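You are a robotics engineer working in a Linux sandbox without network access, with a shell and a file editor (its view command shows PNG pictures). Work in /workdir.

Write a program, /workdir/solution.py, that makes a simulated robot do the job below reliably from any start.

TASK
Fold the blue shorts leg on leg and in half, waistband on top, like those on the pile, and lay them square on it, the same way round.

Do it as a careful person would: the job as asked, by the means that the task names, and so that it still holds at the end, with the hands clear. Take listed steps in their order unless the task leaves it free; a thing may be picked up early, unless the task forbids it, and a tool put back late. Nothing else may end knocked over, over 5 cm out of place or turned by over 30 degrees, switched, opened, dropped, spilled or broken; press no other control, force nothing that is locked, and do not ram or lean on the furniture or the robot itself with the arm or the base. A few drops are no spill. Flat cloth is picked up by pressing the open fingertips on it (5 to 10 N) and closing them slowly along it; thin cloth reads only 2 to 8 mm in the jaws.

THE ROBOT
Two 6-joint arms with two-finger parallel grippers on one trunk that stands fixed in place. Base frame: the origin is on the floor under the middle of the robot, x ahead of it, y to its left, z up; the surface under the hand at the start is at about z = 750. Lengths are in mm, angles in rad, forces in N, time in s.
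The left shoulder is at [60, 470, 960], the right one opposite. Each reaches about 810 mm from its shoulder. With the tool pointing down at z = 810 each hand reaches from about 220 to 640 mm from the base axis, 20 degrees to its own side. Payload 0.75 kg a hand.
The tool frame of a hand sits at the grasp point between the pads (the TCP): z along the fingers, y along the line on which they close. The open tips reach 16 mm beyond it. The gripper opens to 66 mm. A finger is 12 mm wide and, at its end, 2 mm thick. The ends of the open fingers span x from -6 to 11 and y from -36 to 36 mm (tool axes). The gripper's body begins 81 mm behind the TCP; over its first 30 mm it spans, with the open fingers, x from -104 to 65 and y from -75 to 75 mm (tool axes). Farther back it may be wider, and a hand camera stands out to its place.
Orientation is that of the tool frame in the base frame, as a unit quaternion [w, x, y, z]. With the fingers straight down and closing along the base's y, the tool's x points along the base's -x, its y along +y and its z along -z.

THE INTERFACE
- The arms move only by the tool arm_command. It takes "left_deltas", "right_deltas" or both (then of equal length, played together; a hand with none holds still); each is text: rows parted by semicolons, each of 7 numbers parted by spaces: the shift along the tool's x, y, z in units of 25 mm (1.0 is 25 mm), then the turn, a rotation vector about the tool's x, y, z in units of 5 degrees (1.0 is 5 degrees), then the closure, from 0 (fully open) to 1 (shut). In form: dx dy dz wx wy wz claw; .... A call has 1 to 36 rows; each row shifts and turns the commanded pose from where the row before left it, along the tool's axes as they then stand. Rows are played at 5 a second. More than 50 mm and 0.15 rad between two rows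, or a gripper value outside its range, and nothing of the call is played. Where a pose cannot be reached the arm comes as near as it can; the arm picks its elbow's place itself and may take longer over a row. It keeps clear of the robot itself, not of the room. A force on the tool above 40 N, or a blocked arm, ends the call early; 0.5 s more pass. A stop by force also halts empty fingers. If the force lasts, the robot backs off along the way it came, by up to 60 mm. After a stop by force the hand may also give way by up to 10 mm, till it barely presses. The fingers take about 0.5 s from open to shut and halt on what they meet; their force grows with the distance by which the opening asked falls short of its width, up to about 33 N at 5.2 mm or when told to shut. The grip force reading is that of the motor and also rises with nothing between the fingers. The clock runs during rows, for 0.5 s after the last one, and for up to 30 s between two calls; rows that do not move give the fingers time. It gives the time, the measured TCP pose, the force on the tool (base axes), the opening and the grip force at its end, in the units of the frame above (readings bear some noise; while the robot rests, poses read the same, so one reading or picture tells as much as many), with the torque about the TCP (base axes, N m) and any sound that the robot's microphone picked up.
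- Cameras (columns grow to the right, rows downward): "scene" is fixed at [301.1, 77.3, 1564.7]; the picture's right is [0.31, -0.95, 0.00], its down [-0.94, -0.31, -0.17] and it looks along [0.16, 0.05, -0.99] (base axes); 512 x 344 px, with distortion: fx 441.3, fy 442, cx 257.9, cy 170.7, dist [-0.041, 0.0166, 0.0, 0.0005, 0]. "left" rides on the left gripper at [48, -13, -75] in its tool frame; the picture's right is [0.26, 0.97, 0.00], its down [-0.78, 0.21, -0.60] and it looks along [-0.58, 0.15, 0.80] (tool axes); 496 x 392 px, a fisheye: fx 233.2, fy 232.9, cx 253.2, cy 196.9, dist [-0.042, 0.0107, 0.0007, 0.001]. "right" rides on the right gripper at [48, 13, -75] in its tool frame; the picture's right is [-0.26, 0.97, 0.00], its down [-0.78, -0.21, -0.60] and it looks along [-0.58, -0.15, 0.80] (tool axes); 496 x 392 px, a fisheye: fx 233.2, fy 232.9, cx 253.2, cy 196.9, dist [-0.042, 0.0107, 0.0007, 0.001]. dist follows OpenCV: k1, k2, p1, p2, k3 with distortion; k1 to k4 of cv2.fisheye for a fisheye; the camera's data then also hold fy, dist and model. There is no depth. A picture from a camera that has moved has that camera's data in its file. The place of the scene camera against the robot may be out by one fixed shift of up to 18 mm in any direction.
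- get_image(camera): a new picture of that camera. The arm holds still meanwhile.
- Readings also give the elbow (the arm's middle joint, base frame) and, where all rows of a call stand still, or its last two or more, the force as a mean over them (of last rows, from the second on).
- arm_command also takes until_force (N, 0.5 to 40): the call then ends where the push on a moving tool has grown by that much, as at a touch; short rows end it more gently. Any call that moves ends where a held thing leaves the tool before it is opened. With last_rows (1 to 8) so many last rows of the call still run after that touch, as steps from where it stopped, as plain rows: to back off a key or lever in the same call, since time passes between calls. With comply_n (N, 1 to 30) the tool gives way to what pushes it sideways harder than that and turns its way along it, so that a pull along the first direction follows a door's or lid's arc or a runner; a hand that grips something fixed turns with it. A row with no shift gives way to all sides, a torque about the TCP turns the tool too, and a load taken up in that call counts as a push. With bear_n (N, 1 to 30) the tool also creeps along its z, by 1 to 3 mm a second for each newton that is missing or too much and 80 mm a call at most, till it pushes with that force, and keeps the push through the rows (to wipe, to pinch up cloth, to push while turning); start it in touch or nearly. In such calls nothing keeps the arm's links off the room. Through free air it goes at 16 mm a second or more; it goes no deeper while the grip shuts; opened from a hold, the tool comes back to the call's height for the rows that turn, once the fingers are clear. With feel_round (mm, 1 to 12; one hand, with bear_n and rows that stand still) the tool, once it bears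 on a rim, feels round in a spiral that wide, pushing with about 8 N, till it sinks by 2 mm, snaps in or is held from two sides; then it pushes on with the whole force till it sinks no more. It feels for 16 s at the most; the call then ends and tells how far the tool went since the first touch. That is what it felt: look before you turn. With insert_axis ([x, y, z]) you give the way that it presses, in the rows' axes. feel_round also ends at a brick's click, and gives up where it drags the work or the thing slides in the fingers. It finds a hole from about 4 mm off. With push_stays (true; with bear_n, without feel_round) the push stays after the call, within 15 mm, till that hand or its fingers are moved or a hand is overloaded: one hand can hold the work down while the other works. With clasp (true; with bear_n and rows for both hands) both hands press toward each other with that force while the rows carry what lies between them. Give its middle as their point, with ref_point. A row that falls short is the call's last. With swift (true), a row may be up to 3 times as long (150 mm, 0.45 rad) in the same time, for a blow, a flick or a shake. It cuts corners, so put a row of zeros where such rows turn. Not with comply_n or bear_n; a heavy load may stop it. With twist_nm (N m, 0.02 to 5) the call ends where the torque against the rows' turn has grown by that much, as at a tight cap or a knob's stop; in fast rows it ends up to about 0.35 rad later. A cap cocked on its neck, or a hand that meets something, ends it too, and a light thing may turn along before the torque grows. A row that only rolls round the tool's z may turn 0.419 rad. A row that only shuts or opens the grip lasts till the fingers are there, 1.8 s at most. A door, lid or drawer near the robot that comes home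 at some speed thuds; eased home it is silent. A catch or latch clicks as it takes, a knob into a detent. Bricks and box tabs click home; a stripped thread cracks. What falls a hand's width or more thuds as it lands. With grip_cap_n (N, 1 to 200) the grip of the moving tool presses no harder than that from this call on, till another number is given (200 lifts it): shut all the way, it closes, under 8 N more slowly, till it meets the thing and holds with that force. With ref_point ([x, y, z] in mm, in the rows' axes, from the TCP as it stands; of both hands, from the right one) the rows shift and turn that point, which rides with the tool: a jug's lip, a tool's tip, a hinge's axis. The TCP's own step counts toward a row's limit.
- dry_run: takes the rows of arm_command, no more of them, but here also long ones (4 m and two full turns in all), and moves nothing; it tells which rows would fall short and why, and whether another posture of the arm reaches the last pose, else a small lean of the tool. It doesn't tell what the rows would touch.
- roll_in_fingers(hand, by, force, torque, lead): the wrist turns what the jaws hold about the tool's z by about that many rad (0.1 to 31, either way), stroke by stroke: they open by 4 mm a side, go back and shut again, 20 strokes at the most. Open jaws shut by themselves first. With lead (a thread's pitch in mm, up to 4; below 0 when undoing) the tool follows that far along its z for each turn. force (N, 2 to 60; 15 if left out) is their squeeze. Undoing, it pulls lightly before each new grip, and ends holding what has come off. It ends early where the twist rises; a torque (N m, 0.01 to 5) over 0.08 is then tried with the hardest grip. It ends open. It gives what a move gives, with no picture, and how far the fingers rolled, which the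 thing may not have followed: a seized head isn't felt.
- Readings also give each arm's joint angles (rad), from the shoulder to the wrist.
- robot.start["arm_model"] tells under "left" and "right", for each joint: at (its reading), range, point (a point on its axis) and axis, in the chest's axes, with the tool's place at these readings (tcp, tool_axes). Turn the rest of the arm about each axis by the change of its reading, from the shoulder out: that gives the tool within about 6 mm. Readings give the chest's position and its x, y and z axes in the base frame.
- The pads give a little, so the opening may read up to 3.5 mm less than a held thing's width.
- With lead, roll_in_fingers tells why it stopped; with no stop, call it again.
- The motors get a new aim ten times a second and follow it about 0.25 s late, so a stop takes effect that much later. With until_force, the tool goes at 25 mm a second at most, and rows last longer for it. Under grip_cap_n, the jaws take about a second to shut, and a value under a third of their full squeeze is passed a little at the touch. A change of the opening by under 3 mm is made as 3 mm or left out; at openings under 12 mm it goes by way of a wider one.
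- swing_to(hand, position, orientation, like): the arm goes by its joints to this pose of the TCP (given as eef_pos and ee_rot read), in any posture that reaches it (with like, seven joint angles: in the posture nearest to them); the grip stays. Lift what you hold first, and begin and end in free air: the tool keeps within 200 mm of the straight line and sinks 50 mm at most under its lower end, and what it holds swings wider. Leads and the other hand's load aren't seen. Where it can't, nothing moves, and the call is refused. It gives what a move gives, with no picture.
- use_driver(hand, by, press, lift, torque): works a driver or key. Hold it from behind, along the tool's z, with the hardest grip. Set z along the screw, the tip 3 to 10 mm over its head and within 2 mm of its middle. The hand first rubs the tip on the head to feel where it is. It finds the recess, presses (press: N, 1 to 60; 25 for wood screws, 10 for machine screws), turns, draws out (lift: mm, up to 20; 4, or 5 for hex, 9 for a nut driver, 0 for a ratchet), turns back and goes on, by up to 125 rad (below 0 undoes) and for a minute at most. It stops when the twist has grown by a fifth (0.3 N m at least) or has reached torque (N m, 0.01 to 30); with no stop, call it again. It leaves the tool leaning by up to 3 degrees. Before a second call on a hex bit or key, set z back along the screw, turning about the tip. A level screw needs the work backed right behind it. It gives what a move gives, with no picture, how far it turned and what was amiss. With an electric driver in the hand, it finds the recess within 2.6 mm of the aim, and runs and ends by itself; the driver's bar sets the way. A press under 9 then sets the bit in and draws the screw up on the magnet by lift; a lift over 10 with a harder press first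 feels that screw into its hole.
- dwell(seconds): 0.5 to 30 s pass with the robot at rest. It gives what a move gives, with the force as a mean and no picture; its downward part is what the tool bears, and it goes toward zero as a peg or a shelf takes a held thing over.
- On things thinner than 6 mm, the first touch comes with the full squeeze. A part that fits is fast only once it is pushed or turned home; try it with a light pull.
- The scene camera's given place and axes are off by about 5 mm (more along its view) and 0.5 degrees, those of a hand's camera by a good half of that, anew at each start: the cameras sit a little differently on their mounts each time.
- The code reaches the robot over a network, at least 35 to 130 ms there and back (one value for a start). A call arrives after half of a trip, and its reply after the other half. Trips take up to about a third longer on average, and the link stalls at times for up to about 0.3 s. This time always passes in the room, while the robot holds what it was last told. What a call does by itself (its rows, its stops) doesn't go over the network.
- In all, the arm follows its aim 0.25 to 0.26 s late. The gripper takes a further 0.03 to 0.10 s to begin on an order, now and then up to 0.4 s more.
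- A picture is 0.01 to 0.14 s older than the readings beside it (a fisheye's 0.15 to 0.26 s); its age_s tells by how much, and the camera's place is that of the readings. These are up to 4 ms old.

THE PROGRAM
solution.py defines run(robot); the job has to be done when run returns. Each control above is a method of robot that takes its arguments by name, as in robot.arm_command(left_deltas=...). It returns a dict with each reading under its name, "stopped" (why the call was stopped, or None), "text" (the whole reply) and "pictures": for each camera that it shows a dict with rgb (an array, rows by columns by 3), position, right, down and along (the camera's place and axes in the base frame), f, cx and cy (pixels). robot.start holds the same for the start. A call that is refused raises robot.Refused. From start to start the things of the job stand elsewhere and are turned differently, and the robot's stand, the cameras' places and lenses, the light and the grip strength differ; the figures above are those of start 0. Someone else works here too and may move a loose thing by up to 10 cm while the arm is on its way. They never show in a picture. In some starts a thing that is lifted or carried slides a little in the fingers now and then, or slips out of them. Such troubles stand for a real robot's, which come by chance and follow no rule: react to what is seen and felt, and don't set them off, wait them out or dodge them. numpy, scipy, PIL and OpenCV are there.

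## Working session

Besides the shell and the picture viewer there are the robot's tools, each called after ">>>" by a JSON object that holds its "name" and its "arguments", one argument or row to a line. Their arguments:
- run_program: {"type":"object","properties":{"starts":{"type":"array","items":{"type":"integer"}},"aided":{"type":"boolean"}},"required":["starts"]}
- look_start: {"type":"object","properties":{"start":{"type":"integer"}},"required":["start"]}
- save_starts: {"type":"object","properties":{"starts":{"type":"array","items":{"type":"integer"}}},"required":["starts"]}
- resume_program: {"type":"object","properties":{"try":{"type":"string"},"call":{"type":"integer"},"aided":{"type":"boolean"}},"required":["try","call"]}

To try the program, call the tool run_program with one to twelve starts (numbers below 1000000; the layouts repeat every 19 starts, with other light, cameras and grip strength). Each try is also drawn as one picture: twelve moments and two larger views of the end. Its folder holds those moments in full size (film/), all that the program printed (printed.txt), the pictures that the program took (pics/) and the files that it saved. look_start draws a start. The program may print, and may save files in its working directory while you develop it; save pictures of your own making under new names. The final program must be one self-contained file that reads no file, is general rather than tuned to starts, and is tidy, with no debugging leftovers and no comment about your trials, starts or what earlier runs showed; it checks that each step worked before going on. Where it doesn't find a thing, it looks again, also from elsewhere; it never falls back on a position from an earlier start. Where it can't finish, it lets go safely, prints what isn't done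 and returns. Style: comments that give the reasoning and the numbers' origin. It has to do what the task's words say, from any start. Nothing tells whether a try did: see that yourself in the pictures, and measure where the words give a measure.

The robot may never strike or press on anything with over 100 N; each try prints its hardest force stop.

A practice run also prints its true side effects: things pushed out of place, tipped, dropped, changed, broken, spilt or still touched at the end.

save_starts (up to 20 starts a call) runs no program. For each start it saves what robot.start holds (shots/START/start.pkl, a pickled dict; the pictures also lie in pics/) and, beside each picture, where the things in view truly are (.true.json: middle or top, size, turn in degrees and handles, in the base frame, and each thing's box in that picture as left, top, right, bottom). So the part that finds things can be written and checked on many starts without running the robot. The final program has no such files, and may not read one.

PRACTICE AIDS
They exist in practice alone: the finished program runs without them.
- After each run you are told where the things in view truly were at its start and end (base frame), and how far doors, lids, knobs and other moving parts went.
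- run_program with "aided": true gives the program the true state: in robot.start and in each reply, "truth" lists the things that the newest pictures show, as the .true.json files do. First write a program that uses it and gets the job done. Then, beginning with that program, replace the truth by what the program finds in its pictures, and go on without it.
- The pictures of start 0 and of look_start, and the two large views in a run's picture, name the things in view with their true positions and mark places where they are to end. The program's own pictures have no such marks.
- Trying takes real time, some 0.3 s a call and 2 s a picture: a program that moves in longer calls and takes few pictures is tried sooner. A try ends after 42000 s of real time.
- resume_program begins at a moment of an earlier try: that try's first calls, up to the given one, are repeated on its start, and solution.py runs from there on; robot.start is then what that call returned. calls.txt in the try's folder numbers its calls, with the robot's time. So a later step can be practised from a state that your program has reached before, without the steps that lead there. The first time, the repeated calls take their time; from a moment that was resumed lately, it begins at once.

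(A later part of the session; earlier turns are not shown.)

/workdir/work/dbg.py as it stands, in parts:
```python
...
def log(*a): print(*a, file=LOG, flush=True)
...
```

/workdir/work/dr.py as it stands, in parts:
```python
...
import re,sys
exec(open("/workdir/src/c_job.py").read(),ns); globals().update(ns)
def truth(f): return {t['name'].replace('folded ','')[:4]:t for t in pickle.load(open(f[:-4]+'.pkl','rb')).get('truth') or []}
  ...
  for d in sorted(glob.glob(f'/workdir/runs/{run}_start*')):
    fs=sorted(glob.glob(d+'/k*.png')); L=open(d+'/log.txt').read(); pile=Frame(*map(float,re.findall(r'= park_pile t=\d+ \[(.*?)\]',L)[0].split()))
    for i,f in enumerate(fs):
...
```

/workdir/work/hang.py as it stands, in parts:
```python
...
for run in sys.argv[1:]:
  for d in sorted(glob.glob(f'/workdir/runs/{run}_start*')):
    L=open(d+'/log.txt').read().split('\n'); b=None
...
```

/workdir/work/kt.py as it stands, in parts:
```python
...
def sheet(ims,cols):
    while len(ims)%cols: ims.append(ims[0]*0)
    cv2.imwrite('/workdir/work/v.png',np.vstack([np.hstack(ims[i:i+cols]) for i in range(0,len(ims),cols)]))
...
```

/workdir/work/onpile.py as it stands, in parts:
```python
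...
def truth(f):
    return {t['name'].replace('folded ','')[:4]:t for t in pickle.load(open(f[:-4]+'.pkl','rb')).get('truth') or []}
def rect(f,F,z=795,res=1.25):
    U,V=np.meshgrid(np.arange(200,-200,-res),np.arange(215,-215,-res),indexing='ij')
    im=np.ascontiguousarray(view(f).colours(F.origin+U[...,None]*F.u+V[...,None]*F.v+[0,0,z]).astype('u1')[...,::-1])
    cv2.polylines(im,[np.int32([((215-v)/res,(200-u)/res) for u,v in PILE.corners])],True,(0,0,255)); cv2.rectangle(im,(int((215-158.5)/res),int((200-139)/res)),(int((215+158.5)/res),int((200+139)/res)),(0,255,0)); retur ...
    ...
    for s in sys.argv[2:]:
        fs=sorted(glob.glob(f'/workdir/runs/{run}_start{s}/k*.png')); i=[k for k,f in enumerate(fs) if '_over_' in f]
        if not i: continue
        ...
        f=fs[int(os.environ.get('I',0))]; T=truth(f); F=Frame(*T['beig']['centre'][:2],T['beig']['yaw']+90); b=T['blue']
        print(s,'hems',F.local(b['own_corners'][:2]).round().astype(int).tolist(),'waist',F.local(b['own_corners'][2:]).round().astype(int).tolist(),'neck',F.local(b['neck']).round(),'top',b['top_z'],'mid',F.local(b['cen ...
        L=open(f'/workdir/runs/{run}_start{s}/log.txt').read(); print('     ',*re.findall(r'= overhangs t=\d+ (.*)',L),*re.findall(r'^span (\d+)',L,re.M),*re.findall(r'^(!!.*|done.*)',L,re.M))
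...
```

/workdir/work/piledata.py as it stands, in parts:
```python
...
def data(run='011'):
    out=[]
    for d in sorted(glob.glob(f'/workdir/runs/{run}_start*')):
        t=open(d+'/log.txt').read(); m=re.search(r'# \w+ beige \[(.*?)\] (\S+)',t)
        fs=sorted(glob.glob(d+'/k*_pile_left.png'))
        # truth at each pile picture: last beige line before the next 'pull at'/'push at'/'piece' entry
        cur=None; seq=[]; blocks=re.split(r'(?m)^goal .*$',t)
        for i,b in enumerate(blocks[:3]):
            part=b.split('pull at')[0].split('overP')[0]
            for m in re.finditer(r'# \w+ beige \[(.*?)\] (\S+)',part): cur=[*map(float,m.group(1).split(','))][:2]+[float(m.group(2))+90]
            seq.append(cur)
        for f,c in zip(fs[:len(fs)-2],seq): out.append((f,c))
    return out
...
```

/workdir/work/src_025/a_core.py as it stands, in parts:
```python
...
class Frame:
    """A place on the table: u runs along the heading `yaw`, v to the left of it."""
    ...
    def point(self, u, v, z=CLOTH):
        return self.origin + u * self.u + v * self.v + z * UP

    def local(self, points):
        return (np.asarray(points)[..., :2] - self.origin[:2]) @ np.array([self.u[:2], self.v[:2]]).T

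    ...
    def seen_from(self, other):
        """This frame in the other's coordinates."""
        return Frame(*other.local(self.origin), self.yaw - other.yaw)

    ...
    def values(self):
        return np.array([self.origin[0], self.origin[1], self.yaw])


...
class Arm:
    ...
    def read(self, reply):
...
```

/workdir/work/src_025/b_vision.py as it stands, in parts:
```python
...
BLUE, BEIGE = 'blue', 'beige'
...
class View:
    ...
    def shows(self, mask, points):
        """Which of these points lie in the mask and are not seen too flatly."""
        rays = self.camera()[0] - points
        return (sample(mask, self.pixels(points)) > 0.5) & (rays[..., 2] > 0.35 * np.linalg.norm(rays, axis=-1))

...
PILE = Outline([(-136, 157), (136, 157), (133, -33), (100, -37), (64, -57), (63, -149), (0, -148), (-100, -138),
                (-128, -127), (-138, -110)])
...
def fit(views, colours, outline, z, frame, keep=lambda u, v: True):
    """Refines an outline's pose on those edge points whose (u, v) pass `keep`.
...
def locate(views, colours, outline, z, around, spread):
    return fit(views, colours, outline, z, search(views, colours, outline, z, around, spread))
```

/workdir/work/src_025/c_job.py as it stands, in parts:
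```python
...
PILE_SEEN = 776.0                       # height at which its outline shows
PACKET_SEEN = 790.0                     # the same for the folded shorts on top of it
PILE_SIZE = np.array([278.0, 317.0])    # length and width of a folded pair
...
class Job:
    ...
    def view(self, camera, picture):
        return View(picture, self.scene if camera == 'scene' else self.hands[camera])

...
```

```bash
cd /workdir; for s in 305 308 312 315 231 241; do echo == $s; grep -E '^(X|pile est|= dragged|= overhangs|!!)' runs/030_start$s/log.txt | sed 's/, /,/g' | awk '/^X/ && /hang/ {print $2,$3,$4,$9,$10,$11; next} /^X/ && / 0.4 / {print "   .4",$5,$7,$9,$10,"w",$12,$13; next} /^X/ && / 0.7 / {print "   .7",$9,$10,"w",$12,$13; next} /^X/ {sub(/^X . /,"  "); print; next} {print "     ",$0}' | cut -c1-190; done
```

```text
== 305
0 hang a=0.11 hems [119,-162,856] [146,-148,850]
      pile est [ 1. -2. -0.]
   .4 [70,108,959] [59,-111,957] [51,-156,780] [94,-143,772] w [175,-23,751] [188,-50,758]
   .7 [60,-153,777] [96,-144,794] w [175,-24,751] [184,-51,759]
  end L [-109,127,801] R [-113,-94,807] hems [40,-160,784] [50,-141,805] waist [136,-25,784] [130,-48,803] neck [125,146,810] beige [0. 0. 0.]
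      = dragged t=176 3
      = overhangs t=176 [-4.   nan  nan -0.5]
1 hang a=0.11 hems [151,-175,871] [185,-161,868]
   .4 [71,111,961] [60,-110,958] [59,-153,775] [96,-139,770] w [167,-27,751] [185,-50,758]
   .7 [63,-151,774] [98,-141,789] w [167,-27,751] [182,-50,759]
  end L [-108,128,802] R [-110,-93,808] hems [43,-159,783] [54,-139,803] waist [138,-24,784] [132,-46,803] neck [127,148,810] beige [0. 0. 0.]
      = dragged t=192 3
      = overhangs t=192 [ 0.   nan  nan -2.5]
2 hang a=0.14 hems [155,-179,877] [188,-163,872]
   .4 [70,112,966] [64,-109,966] [53,-158,778] [95,-139,772] w [155,-27,751] [176,-53,757]
   .7 [55,-158,776] [79,-142,792] w [158,-27,751] [177,-53,760]
  end L [-108,126,802] R [-108,-94,809] hems [44,-160,783] [57,-138,802] waist [141,-21,783] [134,-44,804] neck [127,149,811] beige [0. 0. 0.]
      = dragged t=207 3
      = overhangs t=207 [ 2.   nan  nan -2.5]
3 hang a=0.08 hems [162,-175,874] [198,-154,868]
   .4 [68,111,954] [60,-110,955] [63,-151,767] [103,-140,767] w [178,-26,751] [192,-53,760]
   .7 [75,-144,753] [110,-143,779] w [176,-27,751] [188,-53,762]
  end L [-108,128,803] R [-106,-92,809] hems [48,-158,783] [62,-135,800] waist [142,-18,783] [135,-42,803] neck [126,152,811] beige [0. 0. 0.]
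      = dragged t=223 3
      = overhangs t=223 [ 2.   nan  nan -2.5]
4 hang a=0.11 hems [125,-175,873] [156,-158,862]
   .4 [69,112,961] [61,-110,960] [61,-156,774] [105,-137,769] w [176,-23,751] [185,-52,759]
   .7 [64,-153,775] [96,-139,795] w [176,-23,751] [183,-52,760]
  end L [-108,125,803] R [-107,-93,810] hems [47,-160,784] [62,-135,801] waist [143,-19,783] [135,-43,802] neck [125,150,811] beige [-1. -0.  0.]
      = dragged t=238 3
      = overhangs t=238 [ 4.  -5.   7.5 -2.5]
      !! FAILED Trouble('end of experiment')
== 308
0 hang a=0.11 hems [122,-169,872] [145,-141,865]
      pile est [ 3. -2.  1.]
   .4 [73,113,958] [69,-109,951] [68,-149,774] [103,-126,772] w [181,18,751] [187,-26,756]
   .7 [70,-147,763] [101,-129,775] w [181,15,751] [183,-30,758]
  end L [-109,124,802] R [-113,-101,800] hems [33,-158,783] [43,-135,800] waist [140,3,786] [127,-40,793] neck [125,151,811] beige [0. 0. 0.]
      = dragged t=159 8
      = overhangs t=159 [ nan -0.9  9.5 -0.4]
1 hang a=0.11 hems [165,-176,880] [195,-152,877]
   .4 [69,112,958] [68,-109,953] [56,-156,779] [100,-132,774] w [181,14,751] [185,-32,757]
   .7 [58,-156,780] [93,-132,777] w [181,12,751] [181,-35,758]
  end L [-108,125,803] R [-111,-101,801] hems [33,-157,784] [47,-135,799] waist [144,7,786] [129,-40,792] neck [126,151,812] beige [0. 0. 0.]
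      = dragged t=173 8
      = overhangs t=173 [ nan  nan  9.5 -0.5]
2 hang a=0.14 hems [156,-181,884] [185,-157,877]
   .4 [69,113,966] [70,-111,962] [51,-158,784] [95,-134,780] w [178,12,751] [180,-34,757]
   .7 [53,-158,782] [87,-131,779] w [179,11,751] [180,-35,758]
  end L [-110,122,802] R [-110,-101,802] hems [33,-158,784] [49,-135,799] waist [147,7,786] [131,-40,793] neck [125,151,812] beige [0. 0. 0.]
      = dragged t=186 8
      = overhangs t=186 [ nan -1.   7.5  1.5]
3 hang a=0.08 hems [155,-169,884] [181,-150,877]
   .4 [71,114,953] [66,-109,938] [77,-144,760] [109,-125,761] w [193,17,751] [197,-29,758]
   .7 [76,-140,754] [107,-129,765] w [191,13,751] [188,-37,758]
  end L [-108,124,802] R [-110,-102,801] hems [36,-155,783] [50,-135,799] waist [148,8,785] [130,-40,793] neck [125,152,812] beige [0. 0. 0.]
      = dragged t=200 8
      = overhangs t=200 [ nan  nan  9.5 -2.5]
4 hang a=0.11 hems [172,-173,885] [197,-153,878]
   .4 [69,115,960] [67,-111,963] [49,-161,786] [90,-135,779] w [180,13,751] [179,-40,757]
   .7 [45,-161,782] [86,-135,782] w [181,13,751] [181,-39,758]
  end L [-108,123,802] R [-111,-102,801] hems [34,-161,785] [52,-136,797] waist [151,9,785] [130,-42,795] neck [127,149,812] beige [0. 0. 0.]
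      = dragged t=213 7
      = overhangs t=213 [nan nan 7.5 3.5]
      !! FAILED Trouble('end of experiment')
== 312
0 hang a=0.11 hems [125,-157,863] [139,-169,860]
      pile est [ 2.  0. -0.]
   .4 [72,113,959] [63,-110,957] [46,-151,783] [67,-164,773] w [187,-42,751] [192,-39,765]
   .7 [50,-152,783] [75,-164,785] w [186,-43,752] [189,-41,771]
  end L [-106,128,803] R [-115,-95,805] hems [32,-150,783] [42,-158,796] waist [136,-36,785] [125,-33,805] neck [126,158,798] beige [0. 0. 0.]
      = dragged t=163 2
      = overhangs t=163 [-6.   nan -2.3 -0.5]
1 hang a=0.11 hems [153,-168,873] [164,-181,868]
   .4 [71,115,960] [63,-109,961] [65,-153,779] [87,-166,774] w [180,-51,751] [187,-48,767]
   .7 [69,-150,766] [84,-163,765] w [180,-51,751] [187,-47,771]
  end L [-107,126,803] R [-109,-97,805] hems [43,-148,784] [50,-157,795] waist [142,-28,785] [130,-25,806] neck [122,165,796] beige [0. 0. 0.]
      = dragged t=178 2
      = overhangs t=178 [-2.   nan  5.5 -2.5]
2 hang a=0.14 hems [150,-170,875] [160,-183,872]
   .4 [71,115,967] [62,-109,965] [62,-152,781] [82,-166,777] w [183,-46,751] [186,-44,769]
   .7 [65,-151,773] [84,-162,771] w [182,-46,752] [183,-42,775]
  end L [-106,126,803] R [-109,-97,806] hems [43,-148,783] [51,-157,796] waist [144,-29,785] [130,-25,807] neck [123,164,796] beige [0. 0. 0.]
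      = dragged t=194 2
      = overhangs t=194 [ 0.   nan  3.5 -2.5]
3 hang a=0.08 hems [158,-169,872] [170,-181,867]
   .4 [72,115,953] [62,-110,954] [71,-153,770] [90,-167,767] w [187,-54,751] [195,-49,769]
   .7 [72,-149,760] [89,-164,761] w [187,-50,752] [189,-44,776]
  end L [-106,125,803] R [-108,-97,807] hems [44,-149,783] [52,-159,795] waist [145,-30,785] [130,-26,808] neck [125,164,796] beige [0. 0. 0.]
      = dragged t=209 2
      = overhangs t=209 [ 2.   nan  3.5 -0.5]
4 hang a=0.11 hems [129,-165,874] [139,-179,867]
   .4 [70,116,961] [64,-109,960] [70,-153,775] [90,-165,770] w [193,-46,751] [192,-44,770]
   .7 [70,-148,760] [88,-163,757] w [187,-48,752] [185,-45,776]
  end L [-103,126,803] R [-107,-97,806] hems [46,-149,783] [57,-159,795] waist [148,-30,785] [131,-27,809] neck [127,163,798] beige [0. 0. 0.]
      = dragged t=224 3
      = overhangs t=224 [ 6.   nan  1.5 -2.5]
      !! FAILED Trouble('end of experiment')
== 315
0 hang a=0.11 hems [135,-165,856] [156,-173,867]
      pile est [ 4. -3. -0.]
   .4 [74,111,960] [67,-112,957] [60,-145,777] [83,-157,774] w [194,-29,752] [194,-28,764]
   .7 [69,-142,771] [85,-161,776] w [192,-34,752] [189,-33,766]
  end L [-103,124,802] R [-106,-99,808] hems [44,-156,783] [39,-165,795] waist [148,-34,784] [134,-32,799] neck [131,161,797] beige [0. 0. 0.]
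      = dragged t=188 8
      = overhangs t=188 [4.  nan 1.5 3.5]
1 hang a=0.11 hems [165,-168,864] [185,-180,877]
   .4 [73,111,961] [64,-114,962] [56,-148,778] [82,-163,779] w [195,-32,751] [192,-32,764]
   .7 [62,-147,775] [85,-164,783] w [193,-35,752] [189,-34,766]
  end L [-103,124,803] R [-107,-99,810] hems [41,-157,783] [36,-166,795] waist [148,-35,784] [133,-33,799] neck [131,160,796] beige [0. 0. 0.]
      = dragged t=203 8
      = overhangs t=203 [4.  nan nan 5.5]
2 hang a=0.14 hems [142,-171,867] [166,-182,876]
   .4 [74,114,967] [65,-113,967] [49,-149,784] [72,-161,782] w [190,-33,751] [190,-31,765]
   .7 [49,-150,783] [83,-165,787] w [189,-36,752] [186,-35,766]
  end L [-104,123,803] R [-102,-99,810] hems [48,-150,784] [44,-163,796] waist [150,-31,784] [135,-29,799] neck [129,163,795] beige [0. 0. 0.]
      = dragged t=219 9
      = overhangs t=219 [6.  nan 3.5 1.9]
3 hang a=0.08 hems [154,-165,865] [175,-178,876]
   .4 [75,114,954] [64,-111,955] [72,-146,762] [89,-159,771] w [200,-35,752] [196,-34,764]
   .7 [72,-141,751] [89,-162,764] w [197,-37,752] [192,-37,765]
  end L [-103,122,804] R [-104,-99,810] hems [47,-155,783] [44,-164,796] waist [151,-34,783] [135,-33,799] neck [131,161,796] beige [0. 0. 0.]
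      = dragged t=234 9
      = overhangs t=234 [8.  nan nan 3.5]
4 hang a=0.11 hems [161,-170,870] [180,-184,881]
   .4 [73,114,961] [61,-113,960] [60,-145,778] [84,-160,774] w [194,-34,752] [193,-32,765]
   .7 [68,-143,771] [90,-163,776] w [194,-37,752] [190,-36,765]
  end L [-102,123,804] R [-102,-99,811] hems [48,-153,784] [45,-163,797] waist [153,-30,783] [136,-30,799] neck [131,164,795] beige [0. 0. 0.]
      = dragged t=249 8
      = overhangs t=249 [10.   nan  nan  1.5]
      !! FAILED Trouble('end of experiment')
== 231
0 hang a=0.11 hems [121,-161,871] [153,-170,879]
      pile est [ 2. -6. -0.]
   .4 [72,107,960] [66,-114,957] [37,-151,783] [72,-161,786] w [188,-37,751] [195,-38,768]
   .7 [37,-152,783] [75,-161,777] w [186,-38,751] [192,-39,774]
  end L [-107,122,802] R [-116,-100,802] hems [33,-154,783] [32,-161,792] waist [143,-39,785] [131,-37,810] neck [133,152,802] beige [0. 0. 0.]
      = dragged t=163 11
      = overhangs t=163 [ 2.   nan -2.5  3.5]
1 hang a=0.11 hems [158,-180,883] [183,-186,891]
   .4 [73,108,960] [63,-113,960] [48,-156,783] [77,-163,788] w [175,-49,751] [195,-43,765]
   .7 [48,-156,783] [73,-162,781] w [175,-49,752] [190,-41,772]
  end L [-108,120,803] R [-112,-102,802] hems [36,-156,783] [37,-159,793] waist [144,-38,785] [133,-31,812] neck [130,155,796] beige [0. 0. 0.]
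      = dragged t=178 11
      = overhangs t=178 [ 4.   nan -0.5  3.5]
2 hang a=0.14 hems [159,-179,885] [182,-186,892]
   .4 [73,110,967] [63,-114,966] [39,-157,787] [69,-163,791] w [178,-47,751] [191,-41,768]
   .7 [42,-158,782] [75,-163,784] w [178,-47,751] [189,-41,774]
  end L [-107,120,803] R [-111,-100,803] hems [40,-158,783] [40,-158,794] waist [148,-36,785] [135,-30,812] neck [132,158,797] beige [0. 0. 0.]
      = dragged t=193 11
      = overhangs t=193 [6.  nan 1.5 1.5]
3 hang a=0.08 hems [158,-180,887] [187,-183,895]
   .4 [72,109,953] [63,-112,954] [60,-158,777] [95,-163,782] w [177,-48,751] [199,-39,765]
   .7 [62,-152,769] [88,-163,781] w [179,-48,752] [196,-40,774]
  end L [-107,120,803] R [-111,-100,805] hems [37,-157,783] [39,-159,794] waist [147,-38,784] [135,-31,812] neck [132,156,798] beige [0. 0. 0.]
      = dragged t=208 11
      = overhangs t=208 [ 6.   nan -0.5  3.5]
4 hang a=0.11 hems [154,-181,885] [184,-186,890]
   .4 [70,109,960] [62,-112,960] [55,-159,781] [87,-164,786] w [186,-46,751] [201,-41,769]
   .7 [60,-156,775] [81,-163,788] w [185,-47,752] [195,-43,778]
  end L [-105,120,803] R [-109,-100,805] hems [40,-158,783] [43,-158,795] waist [150,-38,783] [136,-32,811] neck [134,155,799] beige [0. 0. 0.]
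      = dragged t=223 11
      = overhangs t=223 [ 8.   nan -0.5  3.5]
      !! FAILED Trouble('end of experiment')
== 241
0 hang a=0.11 hems [111,-143,865] [145,-147,856]
      pile est [ 8.  2. -0.]
   .4 [80,114,959] [72,-112,959] [57,-142,783] [109,-144,769] w [195,-25,751] [215,-34,766]
   .7 [64,-142,777] [106,-144,779] w [187,-30,751] [200,-37,773]
  end L [-102,129,802] R [-104,-91,810] hems [46,-145,784] [59,-136,800] waist [146,-23,783] [142,-28,807] neck [132,162,804] beige [0. 0. 0.]
      = dragged t=170 0
      = overhangs t=170 [ 12.    nan   3.5 -14.5]
1 hang a=0.11 hems [138,-165,870] [171,-158,860]
   .4 [75,117,960] [69,-109,961] [59,-147,778] [106,-143,767] w [194,-35,751] [211,-41,769]
   .7 [64,-145,763] [98,-142,774] w [188,-39,751] [200,-42,775]
  end L [-101,129,802] R [-99,-93,810] hems [50,-149,784] [67,-131,800] waist [150,-21,783] [143,-25,807] neck [132,165,803] beige [0. 0. 0.]
      = dragged t=184 0
      = overhangs t=184 [ 14.    nan   5.5 -10.5]
2 hang a=0.14 hems [144,-166,870] [176,-160,859]
   .4 [78,117,967] [67,-110,966] [57,-147,780] [101,-140,769] w [192,-34,751] [207,-42,768]
   .7 [65,-147,775] [104,-141,774] w [187,-36,752] [198,-40,774]
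  end L [-99,128,803] R [-98,-93,811] hems [51,-149,784] [69,-131,799] waist [152,-22,782] [146,-26,808] neck [134,164,801] beige [0. 0. 0.]
      = dragged t=198 2
      = overhangs t=198 [ 16.    nan   3.5 -10.5]
3 hang a=0.08 hems [141,-170,873] [174,-162,861]
   .4 [79,116,954] [71,-110,954] [63,-144,763] [106,-141,758] w [194,-42,751] [216,-47,769]
   .7 [65,-140,751] [106,-140,764] w [185,-41,751] [201,-41,772]
  end L [-102,129,801] R [-100,-94,811] hems [52,-148,783] [69,-129,794] waist [147,-23,783] [144,-24,809] neck [130,167,799] beige [0. 0. 0.]
      = dragged t=212 0
      = overhangs t=212 [ 12.    nan   5.5 -10.5]
4 hang a=0.11 hems [131,-165,873] [165,-159,859]
   .4 [77,116,960] [69,-109,960] [66,-146,772] [110,-140,763] w [196,-36,751] [214,-43,768]
   .7 [67,-142,752] [106,-139,765] w [189,-36,752] [201,-40,774]
  end L [-95,130,805] R [-97,-91,811] hems [55,-149,783] [74,-129,795] waist [155,-21,780] [148,-26,809] neck [138,164,801] beige [0. 0. 0.]
      = dragged t=226 1
      = overhangs t=226 [ 20.    nan   3.5 -10.5]
      !! FAILED Trouble('end of experiment')
```

```bash
cd /workdir/work; cat > e9.py <<'EOF'
from onpile import *
ims=[]; run=sys.argv[1]
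for s in sys.argv[2:]:
    fs=sorted(glob.glob(f'/workdir/runs/{run}_start{s}/k*.png')); i=max(k for k,f in enumerate(fs) if '_top2_' in f or '_drag_' in f or ('_over_' in f and k+1<len(fs) and '_pile_' in fs[k+1] and '_pile_' not in fs[k-1]))
    f=[f for f in fs[i:] if f.endswith('pile_left.png')][0]
    T=truth(f); B=T['beig'] if 'beig' in T else [truth(g)['beig'] for g in fs[:i+2] if 'beig' in truth(g)][-1]; F=Frame(*B['centre'][:2],B['yaw']+90)
    im=rect(f,F,res=1.0); cv2.putText(im,s,(3,14),0,0.5,(0,255,255)); ims.append(im)
sheet(ims,4 if len(ims)>6 else 3)
EOF
python3 e9.py 030 305 308 312 315 231 241; grep -E '# (piece|down|top|seat|gap) |find_waist|^pinch|find_piece' ../runs/030_start308/log.txt | cut -c1-170
```

```text
  # gap blue  [[203, -337, 752], [179, 181, 752], [672, 146, 755], [691, -249, 759]] neck [689.0, -53.0, 753.0] top 765.0
pinch t=33.0 r tip=[266. -75. 751.] off=[6. 7. 7.] F=[-1. -3. 10.] roll=0.9 gap=3.7 sq=32.9
  # seat blue  [[286, -321, 762], [117, 118, 701], [492, 294, 767], [673, -19, 759]] neck [576.0, 151.0, 752.0] top 793.0
  # seat beige [441.0, 437.0, 774.0] -8.0
  # seat grey  [435.0, 433.0, 758.0] -11.0
= find_waist t=43 [163.4 -93.   30.4]
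pinch t=58.8 l tip=[543. 119. 755.] off=[10. -4.  7.] F=[-11.   9.  10.] roll=-1.5 gap=5.2 sq=20.0
  # top blue  [[336, -323, 782], [319, -284, 774], [693, 24, 808], [713, -12, 805]] neck [696.0, 31.0, 993.0] top 1035.0
  # down blue  [[221, -106, 779], [230, -92, 751], [677, 98, 752], [680, 73, 761]] neck [647.0, 247.0, 796.0] top 798.0
  # piece blue  [[221, -106, 779], [229, -91, 751], [677, 98, 752], [680, 72, 762]] neck [644.0, 265.0, 770.0] top 780.0
= find_piece t=76 [172.4 183.3  10.8]
  # piece blue  [[264, -320, 762], [271, -292, 751], [715, -106, 751], [719, -135, 759]] neck [676.0, 56.0, 771.0] top 777.0
= find_piece t=93 [209.8 -39.3  12.3]
= find_piece t=124 [210.1 -38.9  12.2]
pinch t=141.2 l tip=[444. -28. 760.] off=[ 4. -5.  7.] F=[-6.  6.  9.] roll=0.1 gap=7.0 sq=26.1
pinch t=145.1 r tip=[ 473. -249.  758.] off=[6. 4. 7.] F=[-5. -2.  8.] roll=-1.1 gap=5.9 sq=21.4
```

View /workdir/work/v.png

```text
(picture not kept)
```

```bash
cd /workdir/work; cat > e10.py <<'EOF'
from onpile import *
import re
ims=[]
def tan(v): return (v.tint<-0.1)&(v.tint>-0.3)&(v.rgb.max(2)>30)
for run in sys.argv[1:]:
  for d in sorted(glob.glob(f'/workdir/runs/{run}_start*')):
    fs=sorted(glob.glob(d+'/k*.png')); b=None
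    for i,f in enumerate(fs):
        if f.endswith('top2_scene.png') and 'beig' in truth(f): b=f
        if f.endswith('over_scene.png') and b:
            B=truth(b)['beig']; F=Frame(*B['centre'][:2],B['yaw']+90); A=truth(f).get('beig')
            mv=Frame(*A['centre'][:2],A['yaw']+90).seen_from(F).values().round() if A else None
            v0,v1=view(b),view(f)
            U,V=np.meshgrid(np.arange(-190,-130,2.0),np.arange(-130,160,2.0)); G=F.point(U[...,None],V[...,None],776.)
            new=v1.shows(tan(v1),G)&~v0.shows(cv2.dilate(tan(v0).astype('u1'),np.ones((5,5))),G)
            print(d[-12:],f.split('/')[-1][:3],mv,'new mm2',4*new.sum())
            if 4*new.sum()>150 or (mv is not None and abs(mv[0])>5):
                for g in (b,f):
                    im=rect(g,F,776)[170:]; im=(255*(im/255.)**0.7).astype('u1'); cv2.putText(im,d[-3:]+' %d'%(4*new.sum()),(3,14),0,0.5,(0,255,255)); ims.append(im)
            b=None
if ims: sheet(ims,4)
EOF
python3 e10.py 017 018 019 024 2>&1 | awk '{printf "%s | ", $0; if (NR%3==0) print ""}'
```

```text
017_start171 k30 [0. 0. 0.] new mm2 16 | 017_start171 k32 [0. 0. 0.] new mm2 0 | 017_start172 k26 [-2. -0. -1.] new mm2 0 | 
017_start173 k26 [0. 0. 0.] new mm2 0 | 017_start175 k31 [0. 0. 0.] new mm2 0 | 017_start175 k33 [0. 0. 0.] new mm2 0 | 
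017_start176 k26 [0. 0. 0.] new mm2 0 | 017_start179 k26 [0. 0. 0.] new mm2 552 | 017_start179 k28 [0. 0. 0.] new mm2 44 | 
017_start185 k26 [0. 0. 0.] new mm2 0 | 017_start188 k26 [0. 0. 0.] new mm2 268 | 018_start192 k26 [0. 0. 0.] new mm2 0 | 
018_start193 k26 [0. 0. 0.] new mm2 0 | 018_start193 k28 [0. 0. 0.] new mm2 0 | 018_start196 k30 [-0.  1.  0.] new mm2 8 | 
018_start196 k32 [-1. -0.  0.] new mm2 56 | 018_start197 k26 [0. 0. 0.] new mm2 12 | 018_start198 k28 [0. 0. 0.] new mm2 0 | 
018_start198 k30 [0. 0. 0.] new mm2 0 | 018_start199 k28 [0. 0. 0.] new mm2 0 | 018_start201 k30 [0. 0. 0.] new mm2 8 | 
018_start202 k26 [0. 0. 0.] new mm2 0 | 018_start202 k28 [-9.  1. -1.] new mm2 1292 | 018_start203 k26 [-2.  1.  0.] new mm2 0 | 
018_start203 k28 [0. 0. 0.] new mm2 0 | 018_start205 k26 [0. 0. 0.] new mm2 0 | 018_start206 k26 [0. 0. 0.] new mm2 0 | 
018_start207 k28 [0. 0. 0.] new mm2 64 | 018_start207 k30 [0. 0. 0.] new mm2 56 | 019_start209 k31 [0. 0. 0.] new mm2 0 | 
019_start210 k35 [0. 0. 0.] new mm2 0 | 019_start211 k31 [0. 0. 0.] new mm2 0 | 019_start213 k31 [0. 0. 0.] new mm2 116 | 
019_start214 k31 [0. 0. 0.] new mm2 0 | 019_start214 k33 [-20.   3.  -1.] new mm2 3448 | 019_start215 k31 [0. 0. 0.] new mm2 0 | 
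019_start218 k35 [0. 0. 0.] new mm2 0 | 019_start220 k35 [0. 0. 0.] new mm2 0 | 019_start223 k35 [0. 0. 0.] new mm2 228 | 
019_start223 k37 [0. 0. 0.] new mm2 232 | 019_start224 k31 [0. 0. 0.] new mm2 0 | 019_start226 k34 [0. 0. 0.] new mm2 132 | 
019_start226 k36 [0. 0. 0.] new mm2 220 | 019_start227 k31 [-21.   4.  -3.] new mm2 4240 | 024_start228 k31 [0. 0. 0.] new mm2 56 | 
024_start229 k27 [0. 0. 0.] new mm2 0 | 024_start229 k30 [0. 0. 0.] new mm2 0 | 024_start231 k29 [0. 0. 0.] new mm2 0 | 
024_start233 k27 [0. 0. 0.] new mm2 4 | 024_start235 k27 [0. 0. 0.] new mm2 840 | 024_start236 k27 [-1. -0.  0.] new mm2 0 | 
024_start236 k30 [0. 0. 0.] new mm2 4 | 024_start239 k31 [-8. -0. -3.] new mm2 628 | 024_start240 k27 [0. 0. 0.] new mm2 84 | 
024_start240 k30 [0. 0. 0.] new mm2 76 | 024_start241 k27 [-3. -0. -1.] new mm2 12 | 024_start241 k30 [0. 0. 0.] new mm2 8 | 
024_start244 k27 [0. 0. 0.] new mm2 4 | 024_start245 k27 [0. 0. 0.] new mm2 0 | 024_start245 k30 [0. 0. 0.] new mm2 0 | 
024_start246 k31 [0. 0. 0.] new mm2 0 | 
```

```bash
cd /workdir/work; cat > e11.py <<'EOF'
from onpile import *
import re
exec(open("/workdir/src/c_job.py").read(),ns); globals().update(ns)
def over(view,pile):
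    grid = np.stack(np.meshgrid(np.arange(-200, 200, 2.0), np.arange(-220, 220, 2.0)), -1).reshape(-1, 2)
    cloth = grid[view.shows(view.blue, pile.point(grid[:, :1], grid[:, 1:], PACKET_SEEN))]
    outward = np.array([(1, 0), (-1, 0), (0, 1), (0, -1)])
    reach = np.percentile(cloth @ outward.T, 99.9, axis=0) + [1, 0, 0, 4]
    beyond = cloth[np.argmax(cloth @ outward.T, axis=0)] + 10 * outward
    return reach - np.repeat(PILE_SIZE, 2) / 2, view.shows(view.other, pile.point(beyond[:, :1], beyond[:, 1:], PACKET_SEEN))
for run in ('019','024','030'):
  for d in sorted(glob.glob(f'/workdir/runs/{run}_start*')):
    fs=sorted(glob.glob(d+'/k*.png')); L=open(d+'/log.txt').read()
    m=re.findall(r'= park_pile t=\d+ \[(.*?)\]',L)
    if not m: continue
    pile=Frame(*map(float,m[0].split())); out=[]
    for f in fs:
        if f.endswith('top2_scene.png'):
            v=view(f); a,sa=fit([v],[BEIGE],PILE,PILE_SEEN,pile); b,sb=locate([v],[BEIGE],PILE,PILE_SEEN,pile,(60,60,15))
            out.append('%s %d/%d d=%.0f'%(a.seen_from(pile).values().round().astype(int),len(sa),len(sb),np.linalg.norm(a.origin-b.origin)))
    i=[k for k,f in enumerate(fs) if '_over_' in f]; f=[f for f in fs[i[0]:] if f.endswith('pile_left.png')][0]
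    T=truth(f); B=T['beig'] if 'beig' in T else [truth(g)['beig'] for g in fs[:fs.index(f)] if 'beig' in truth(g)][-1]; F=Frame(*B['centre'][:2],B['yaw']+90)
    r,vis=over(view(f),pile); C=F.local(np.r_[T['blue']['own_corners'],[T['blue']['neck']]])
    print(d[-3:],'hand',r.round(),vis*1,'in true frame',over(view(f),F)[0].round(),'true far/left/right',(C[:,0].max()-139).round(),(C[:,1].max()-158.5).round(),(-C[:,1].min()-158.5).round(),'|',*out)
EOF
python3 e11.py | cut -c1-220
```

```text
209 hand [ 7. -1.  6. -8.] [1 1 1 1] in true frame [ 8. -1.  4. -6.] true far/left/right 8.0 1.0 -14.0 | [3 1 0] 67/67 d=0
210 hand [-2. 12.  2. -2.] [1 0 1 1] in true frame [-4. 15. -2. -0.] true far/left/right 0.0 -2.0 -5.0 | [ 4 -3 -2] 48/48 d=0
211 hand [ 10.  -2.   2. -14.] [1 1 1 1] in true frame [ 10.  -3.   2. -14.] true far/left/right -1.0 3.0 -19.0 | [ 3 -2  0] 129/129 d=0
213 hand [ 0.  5.  6. -2.] [1 1 1 1] in true frame [ 2.  3.  4. -0.] true far/left/right 3.0 7.0 -5.0 | [-1  1  0] 125/125 d=0
214 hand [  8.   7.  -2. -10.] [1 1 1 1] in true frame [ 26. -10.  -4.  -8.] true far/left/right 22.0 -6.0 -8.0 | [ 4 -1  0] 149/149 d=0 [ 4 -1  0] 150/150 d=0
215 hand [ 9.  1. 10. -2.] [1 1 1 1] in true frame [14. -5.  8. -0.] true far/left/right -3.0 8.0 -8.0 | [ 0 -1  1] 67/67 d=0
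218 hand [  0.  15.   6. -14.] [1 0 1 1] in true frame [ -2.  15.   8. -16.] true far/left/right -1.0 -9.0 -13.0 | [1 0 0] 90/90 d=0
220 hand [ 0.  3. 10. -8.] [1 1 1 1] in true frame [ 2.  3. 12. -8.] true far/left/right 6.0 11.0 -13.0 | [-1  1 -1] 61/61 d=0
223 hand [12.  1.  4. -4.] [1 1 1 1] in true frame [14. -1.  4. -4.] true far/left/right 16.0 9.0 0.0 | [0 0 0] 74/74 d=0 [0 0 0] 69/69 d=0
224 hand [ 0.  3. -2. -2.] [1 1 1 1] in true frame [-2.  7. -2. -2.] true far/left/right 1.0 -4.0 -3.0 | [ 2 -3 -1] 59/59 d=0
226 hand [14. -7. -2. -4.] [1 1 1 1] in true frame [11. -3.  2. -8.] true far/left/right 11.0 1.0 -13.0 | [ 0 -2  0] 110/110 d=0 [ 0 -2  0] 109/109 d=0
227 hand [ 2.  1. -2. -6.] [1 1 1 1] in true frame [ 26. -23.  -0.  -6.] true far/left/right 24.0 1.0 -6.0 | [-1  0  0] 117/117 d=0
228 hand [ 4. -7.  8.  2.] [1 1 1 1] in true frame [  8. -11.  12.  -2.] true far/left/right 6.0 8.0 1.0 | [ 0 -1  0] 116/116 d=0
229 hand [ 4. -5.  4. 10.] [1 1 1 1] in true frame [ 8. -7. -0. 14.] true far/left/right 5.0 -1.0 5.0 | [0 1 0] 74/74 d=0 [0 2 0] 67/67 d=0
231 hand [-10.  17. -10.   4.] [1 1 1 1] in true frame [  1.   3. -14.   8.] true far/left/right 2.0 -13.0 2.0 | [ 1 -2  0] 63/63 d=0 [-8 -1 -2] 47/47 d=1
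233 hand [ 3.  3.  4. -0.] [1 1 1 1] in true frame [ 4.  1.  6. -2.] true far/left/right -5.0 4.0 -0.0 | [ 2 -2  0] 114/114 d=0
235 hand [-4.  5.  4. 15.] [1 1 1 1] in true frame [ 0.  3.  2. 18.] true far/left/right -5.0 4.0 17.0 | [ 2 -1  0] 130/130 d=0
236 hand [ 6.  1. -8. -2.] [1 0 1 1] in true frame [ 2.  5. -4. -6.] true far/left/right -2.0 -12.0 -6.0 | [ 0 -1  0] 110/110 d=0 [-1 -1  0] 104/104 d=0
239 hand [ 6.  1. -2. 10.] [1 1 1 1] in true frame [ 18. -17.   6.   6.] true far/left/right 20.0 5.0 8.0 | [ 1 -2 -1] 116/116 d=0
240 hand [ 8. -5.  2.  4.] [1 0 1 1] in true frame [12. -9.  4.  4.] true far/left/right 1.0 7.0 9.0 | [0 0 0] 134/134 d=0 [0 0 0] 126/126 d=0
241 hand [10.  5. -0. -0.] [1 0 1 1] in true frame [20. -5.  4. -4.] true far/left/right 5.0 2.0 -9.0 | [4 0 1] 85/85 d=0 [0 0 1] 74/74 d=0
244 hand [ 4. -3.  4. -4.] [1 1 1 1] in true frame [ 6. -5.  4. -6.] true far/left/right 4.0 6.0 -8.0 | [-1 -2  0] 107/107 d=0
245 hand [ 8. -1.  2. -0.] [1 1 1 1] in true frame [ 2.  7.  4. -2.] true far/left/right 6.0 4.0 3.0 | [ 0 -2  0] 68/68 d=0 [ 0 -2  0] 57/57 d=0
246 hand [ 0. 11. -4.  6.] [1 1 1 1] in true frame [-2. 13. -4.  6.] true far/left/right -12.0 -4.0 4.0 | [ 1 -2  0] 121/121 d=0
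231 hand [ 6. -1. -0.  2.] [1 1 1 1] in true frame [10. -3. -6.  8.] true far/left/right 12.0 -2.0 -0.0 |
241 hand [ 16.  -5.   6. -12.] [1 0 1 1] in true frame [ 24. -15.   8. -16.] true far/left/right 17.0 -0.0 -10.0 |
305 hand [ 0.  3. -2. -2.] [1 1 1 1] in true frame [ 2.  3. -4. -0.] true far/left/right 3.0 -13.0 2.0 |
308 hand [ 8.  5. 12. -0.] [1 1 1 1] in true frame [10.  1. 12. -0.] true far/left/right 12.0 -7.0 3.0 |
312 hand [ 4. -1. -0. -2.] [1 1 1 1] in true frame [ 6. -3. -0. -2.] true far/left/right 8.0 1.0 0.0 |
315 hand [ 4. -1.  2.  4.] [1 1 1 1] in true frame [10. -5. -2.  6.] true far/left/right 13.0 4.0 4.0 |
```

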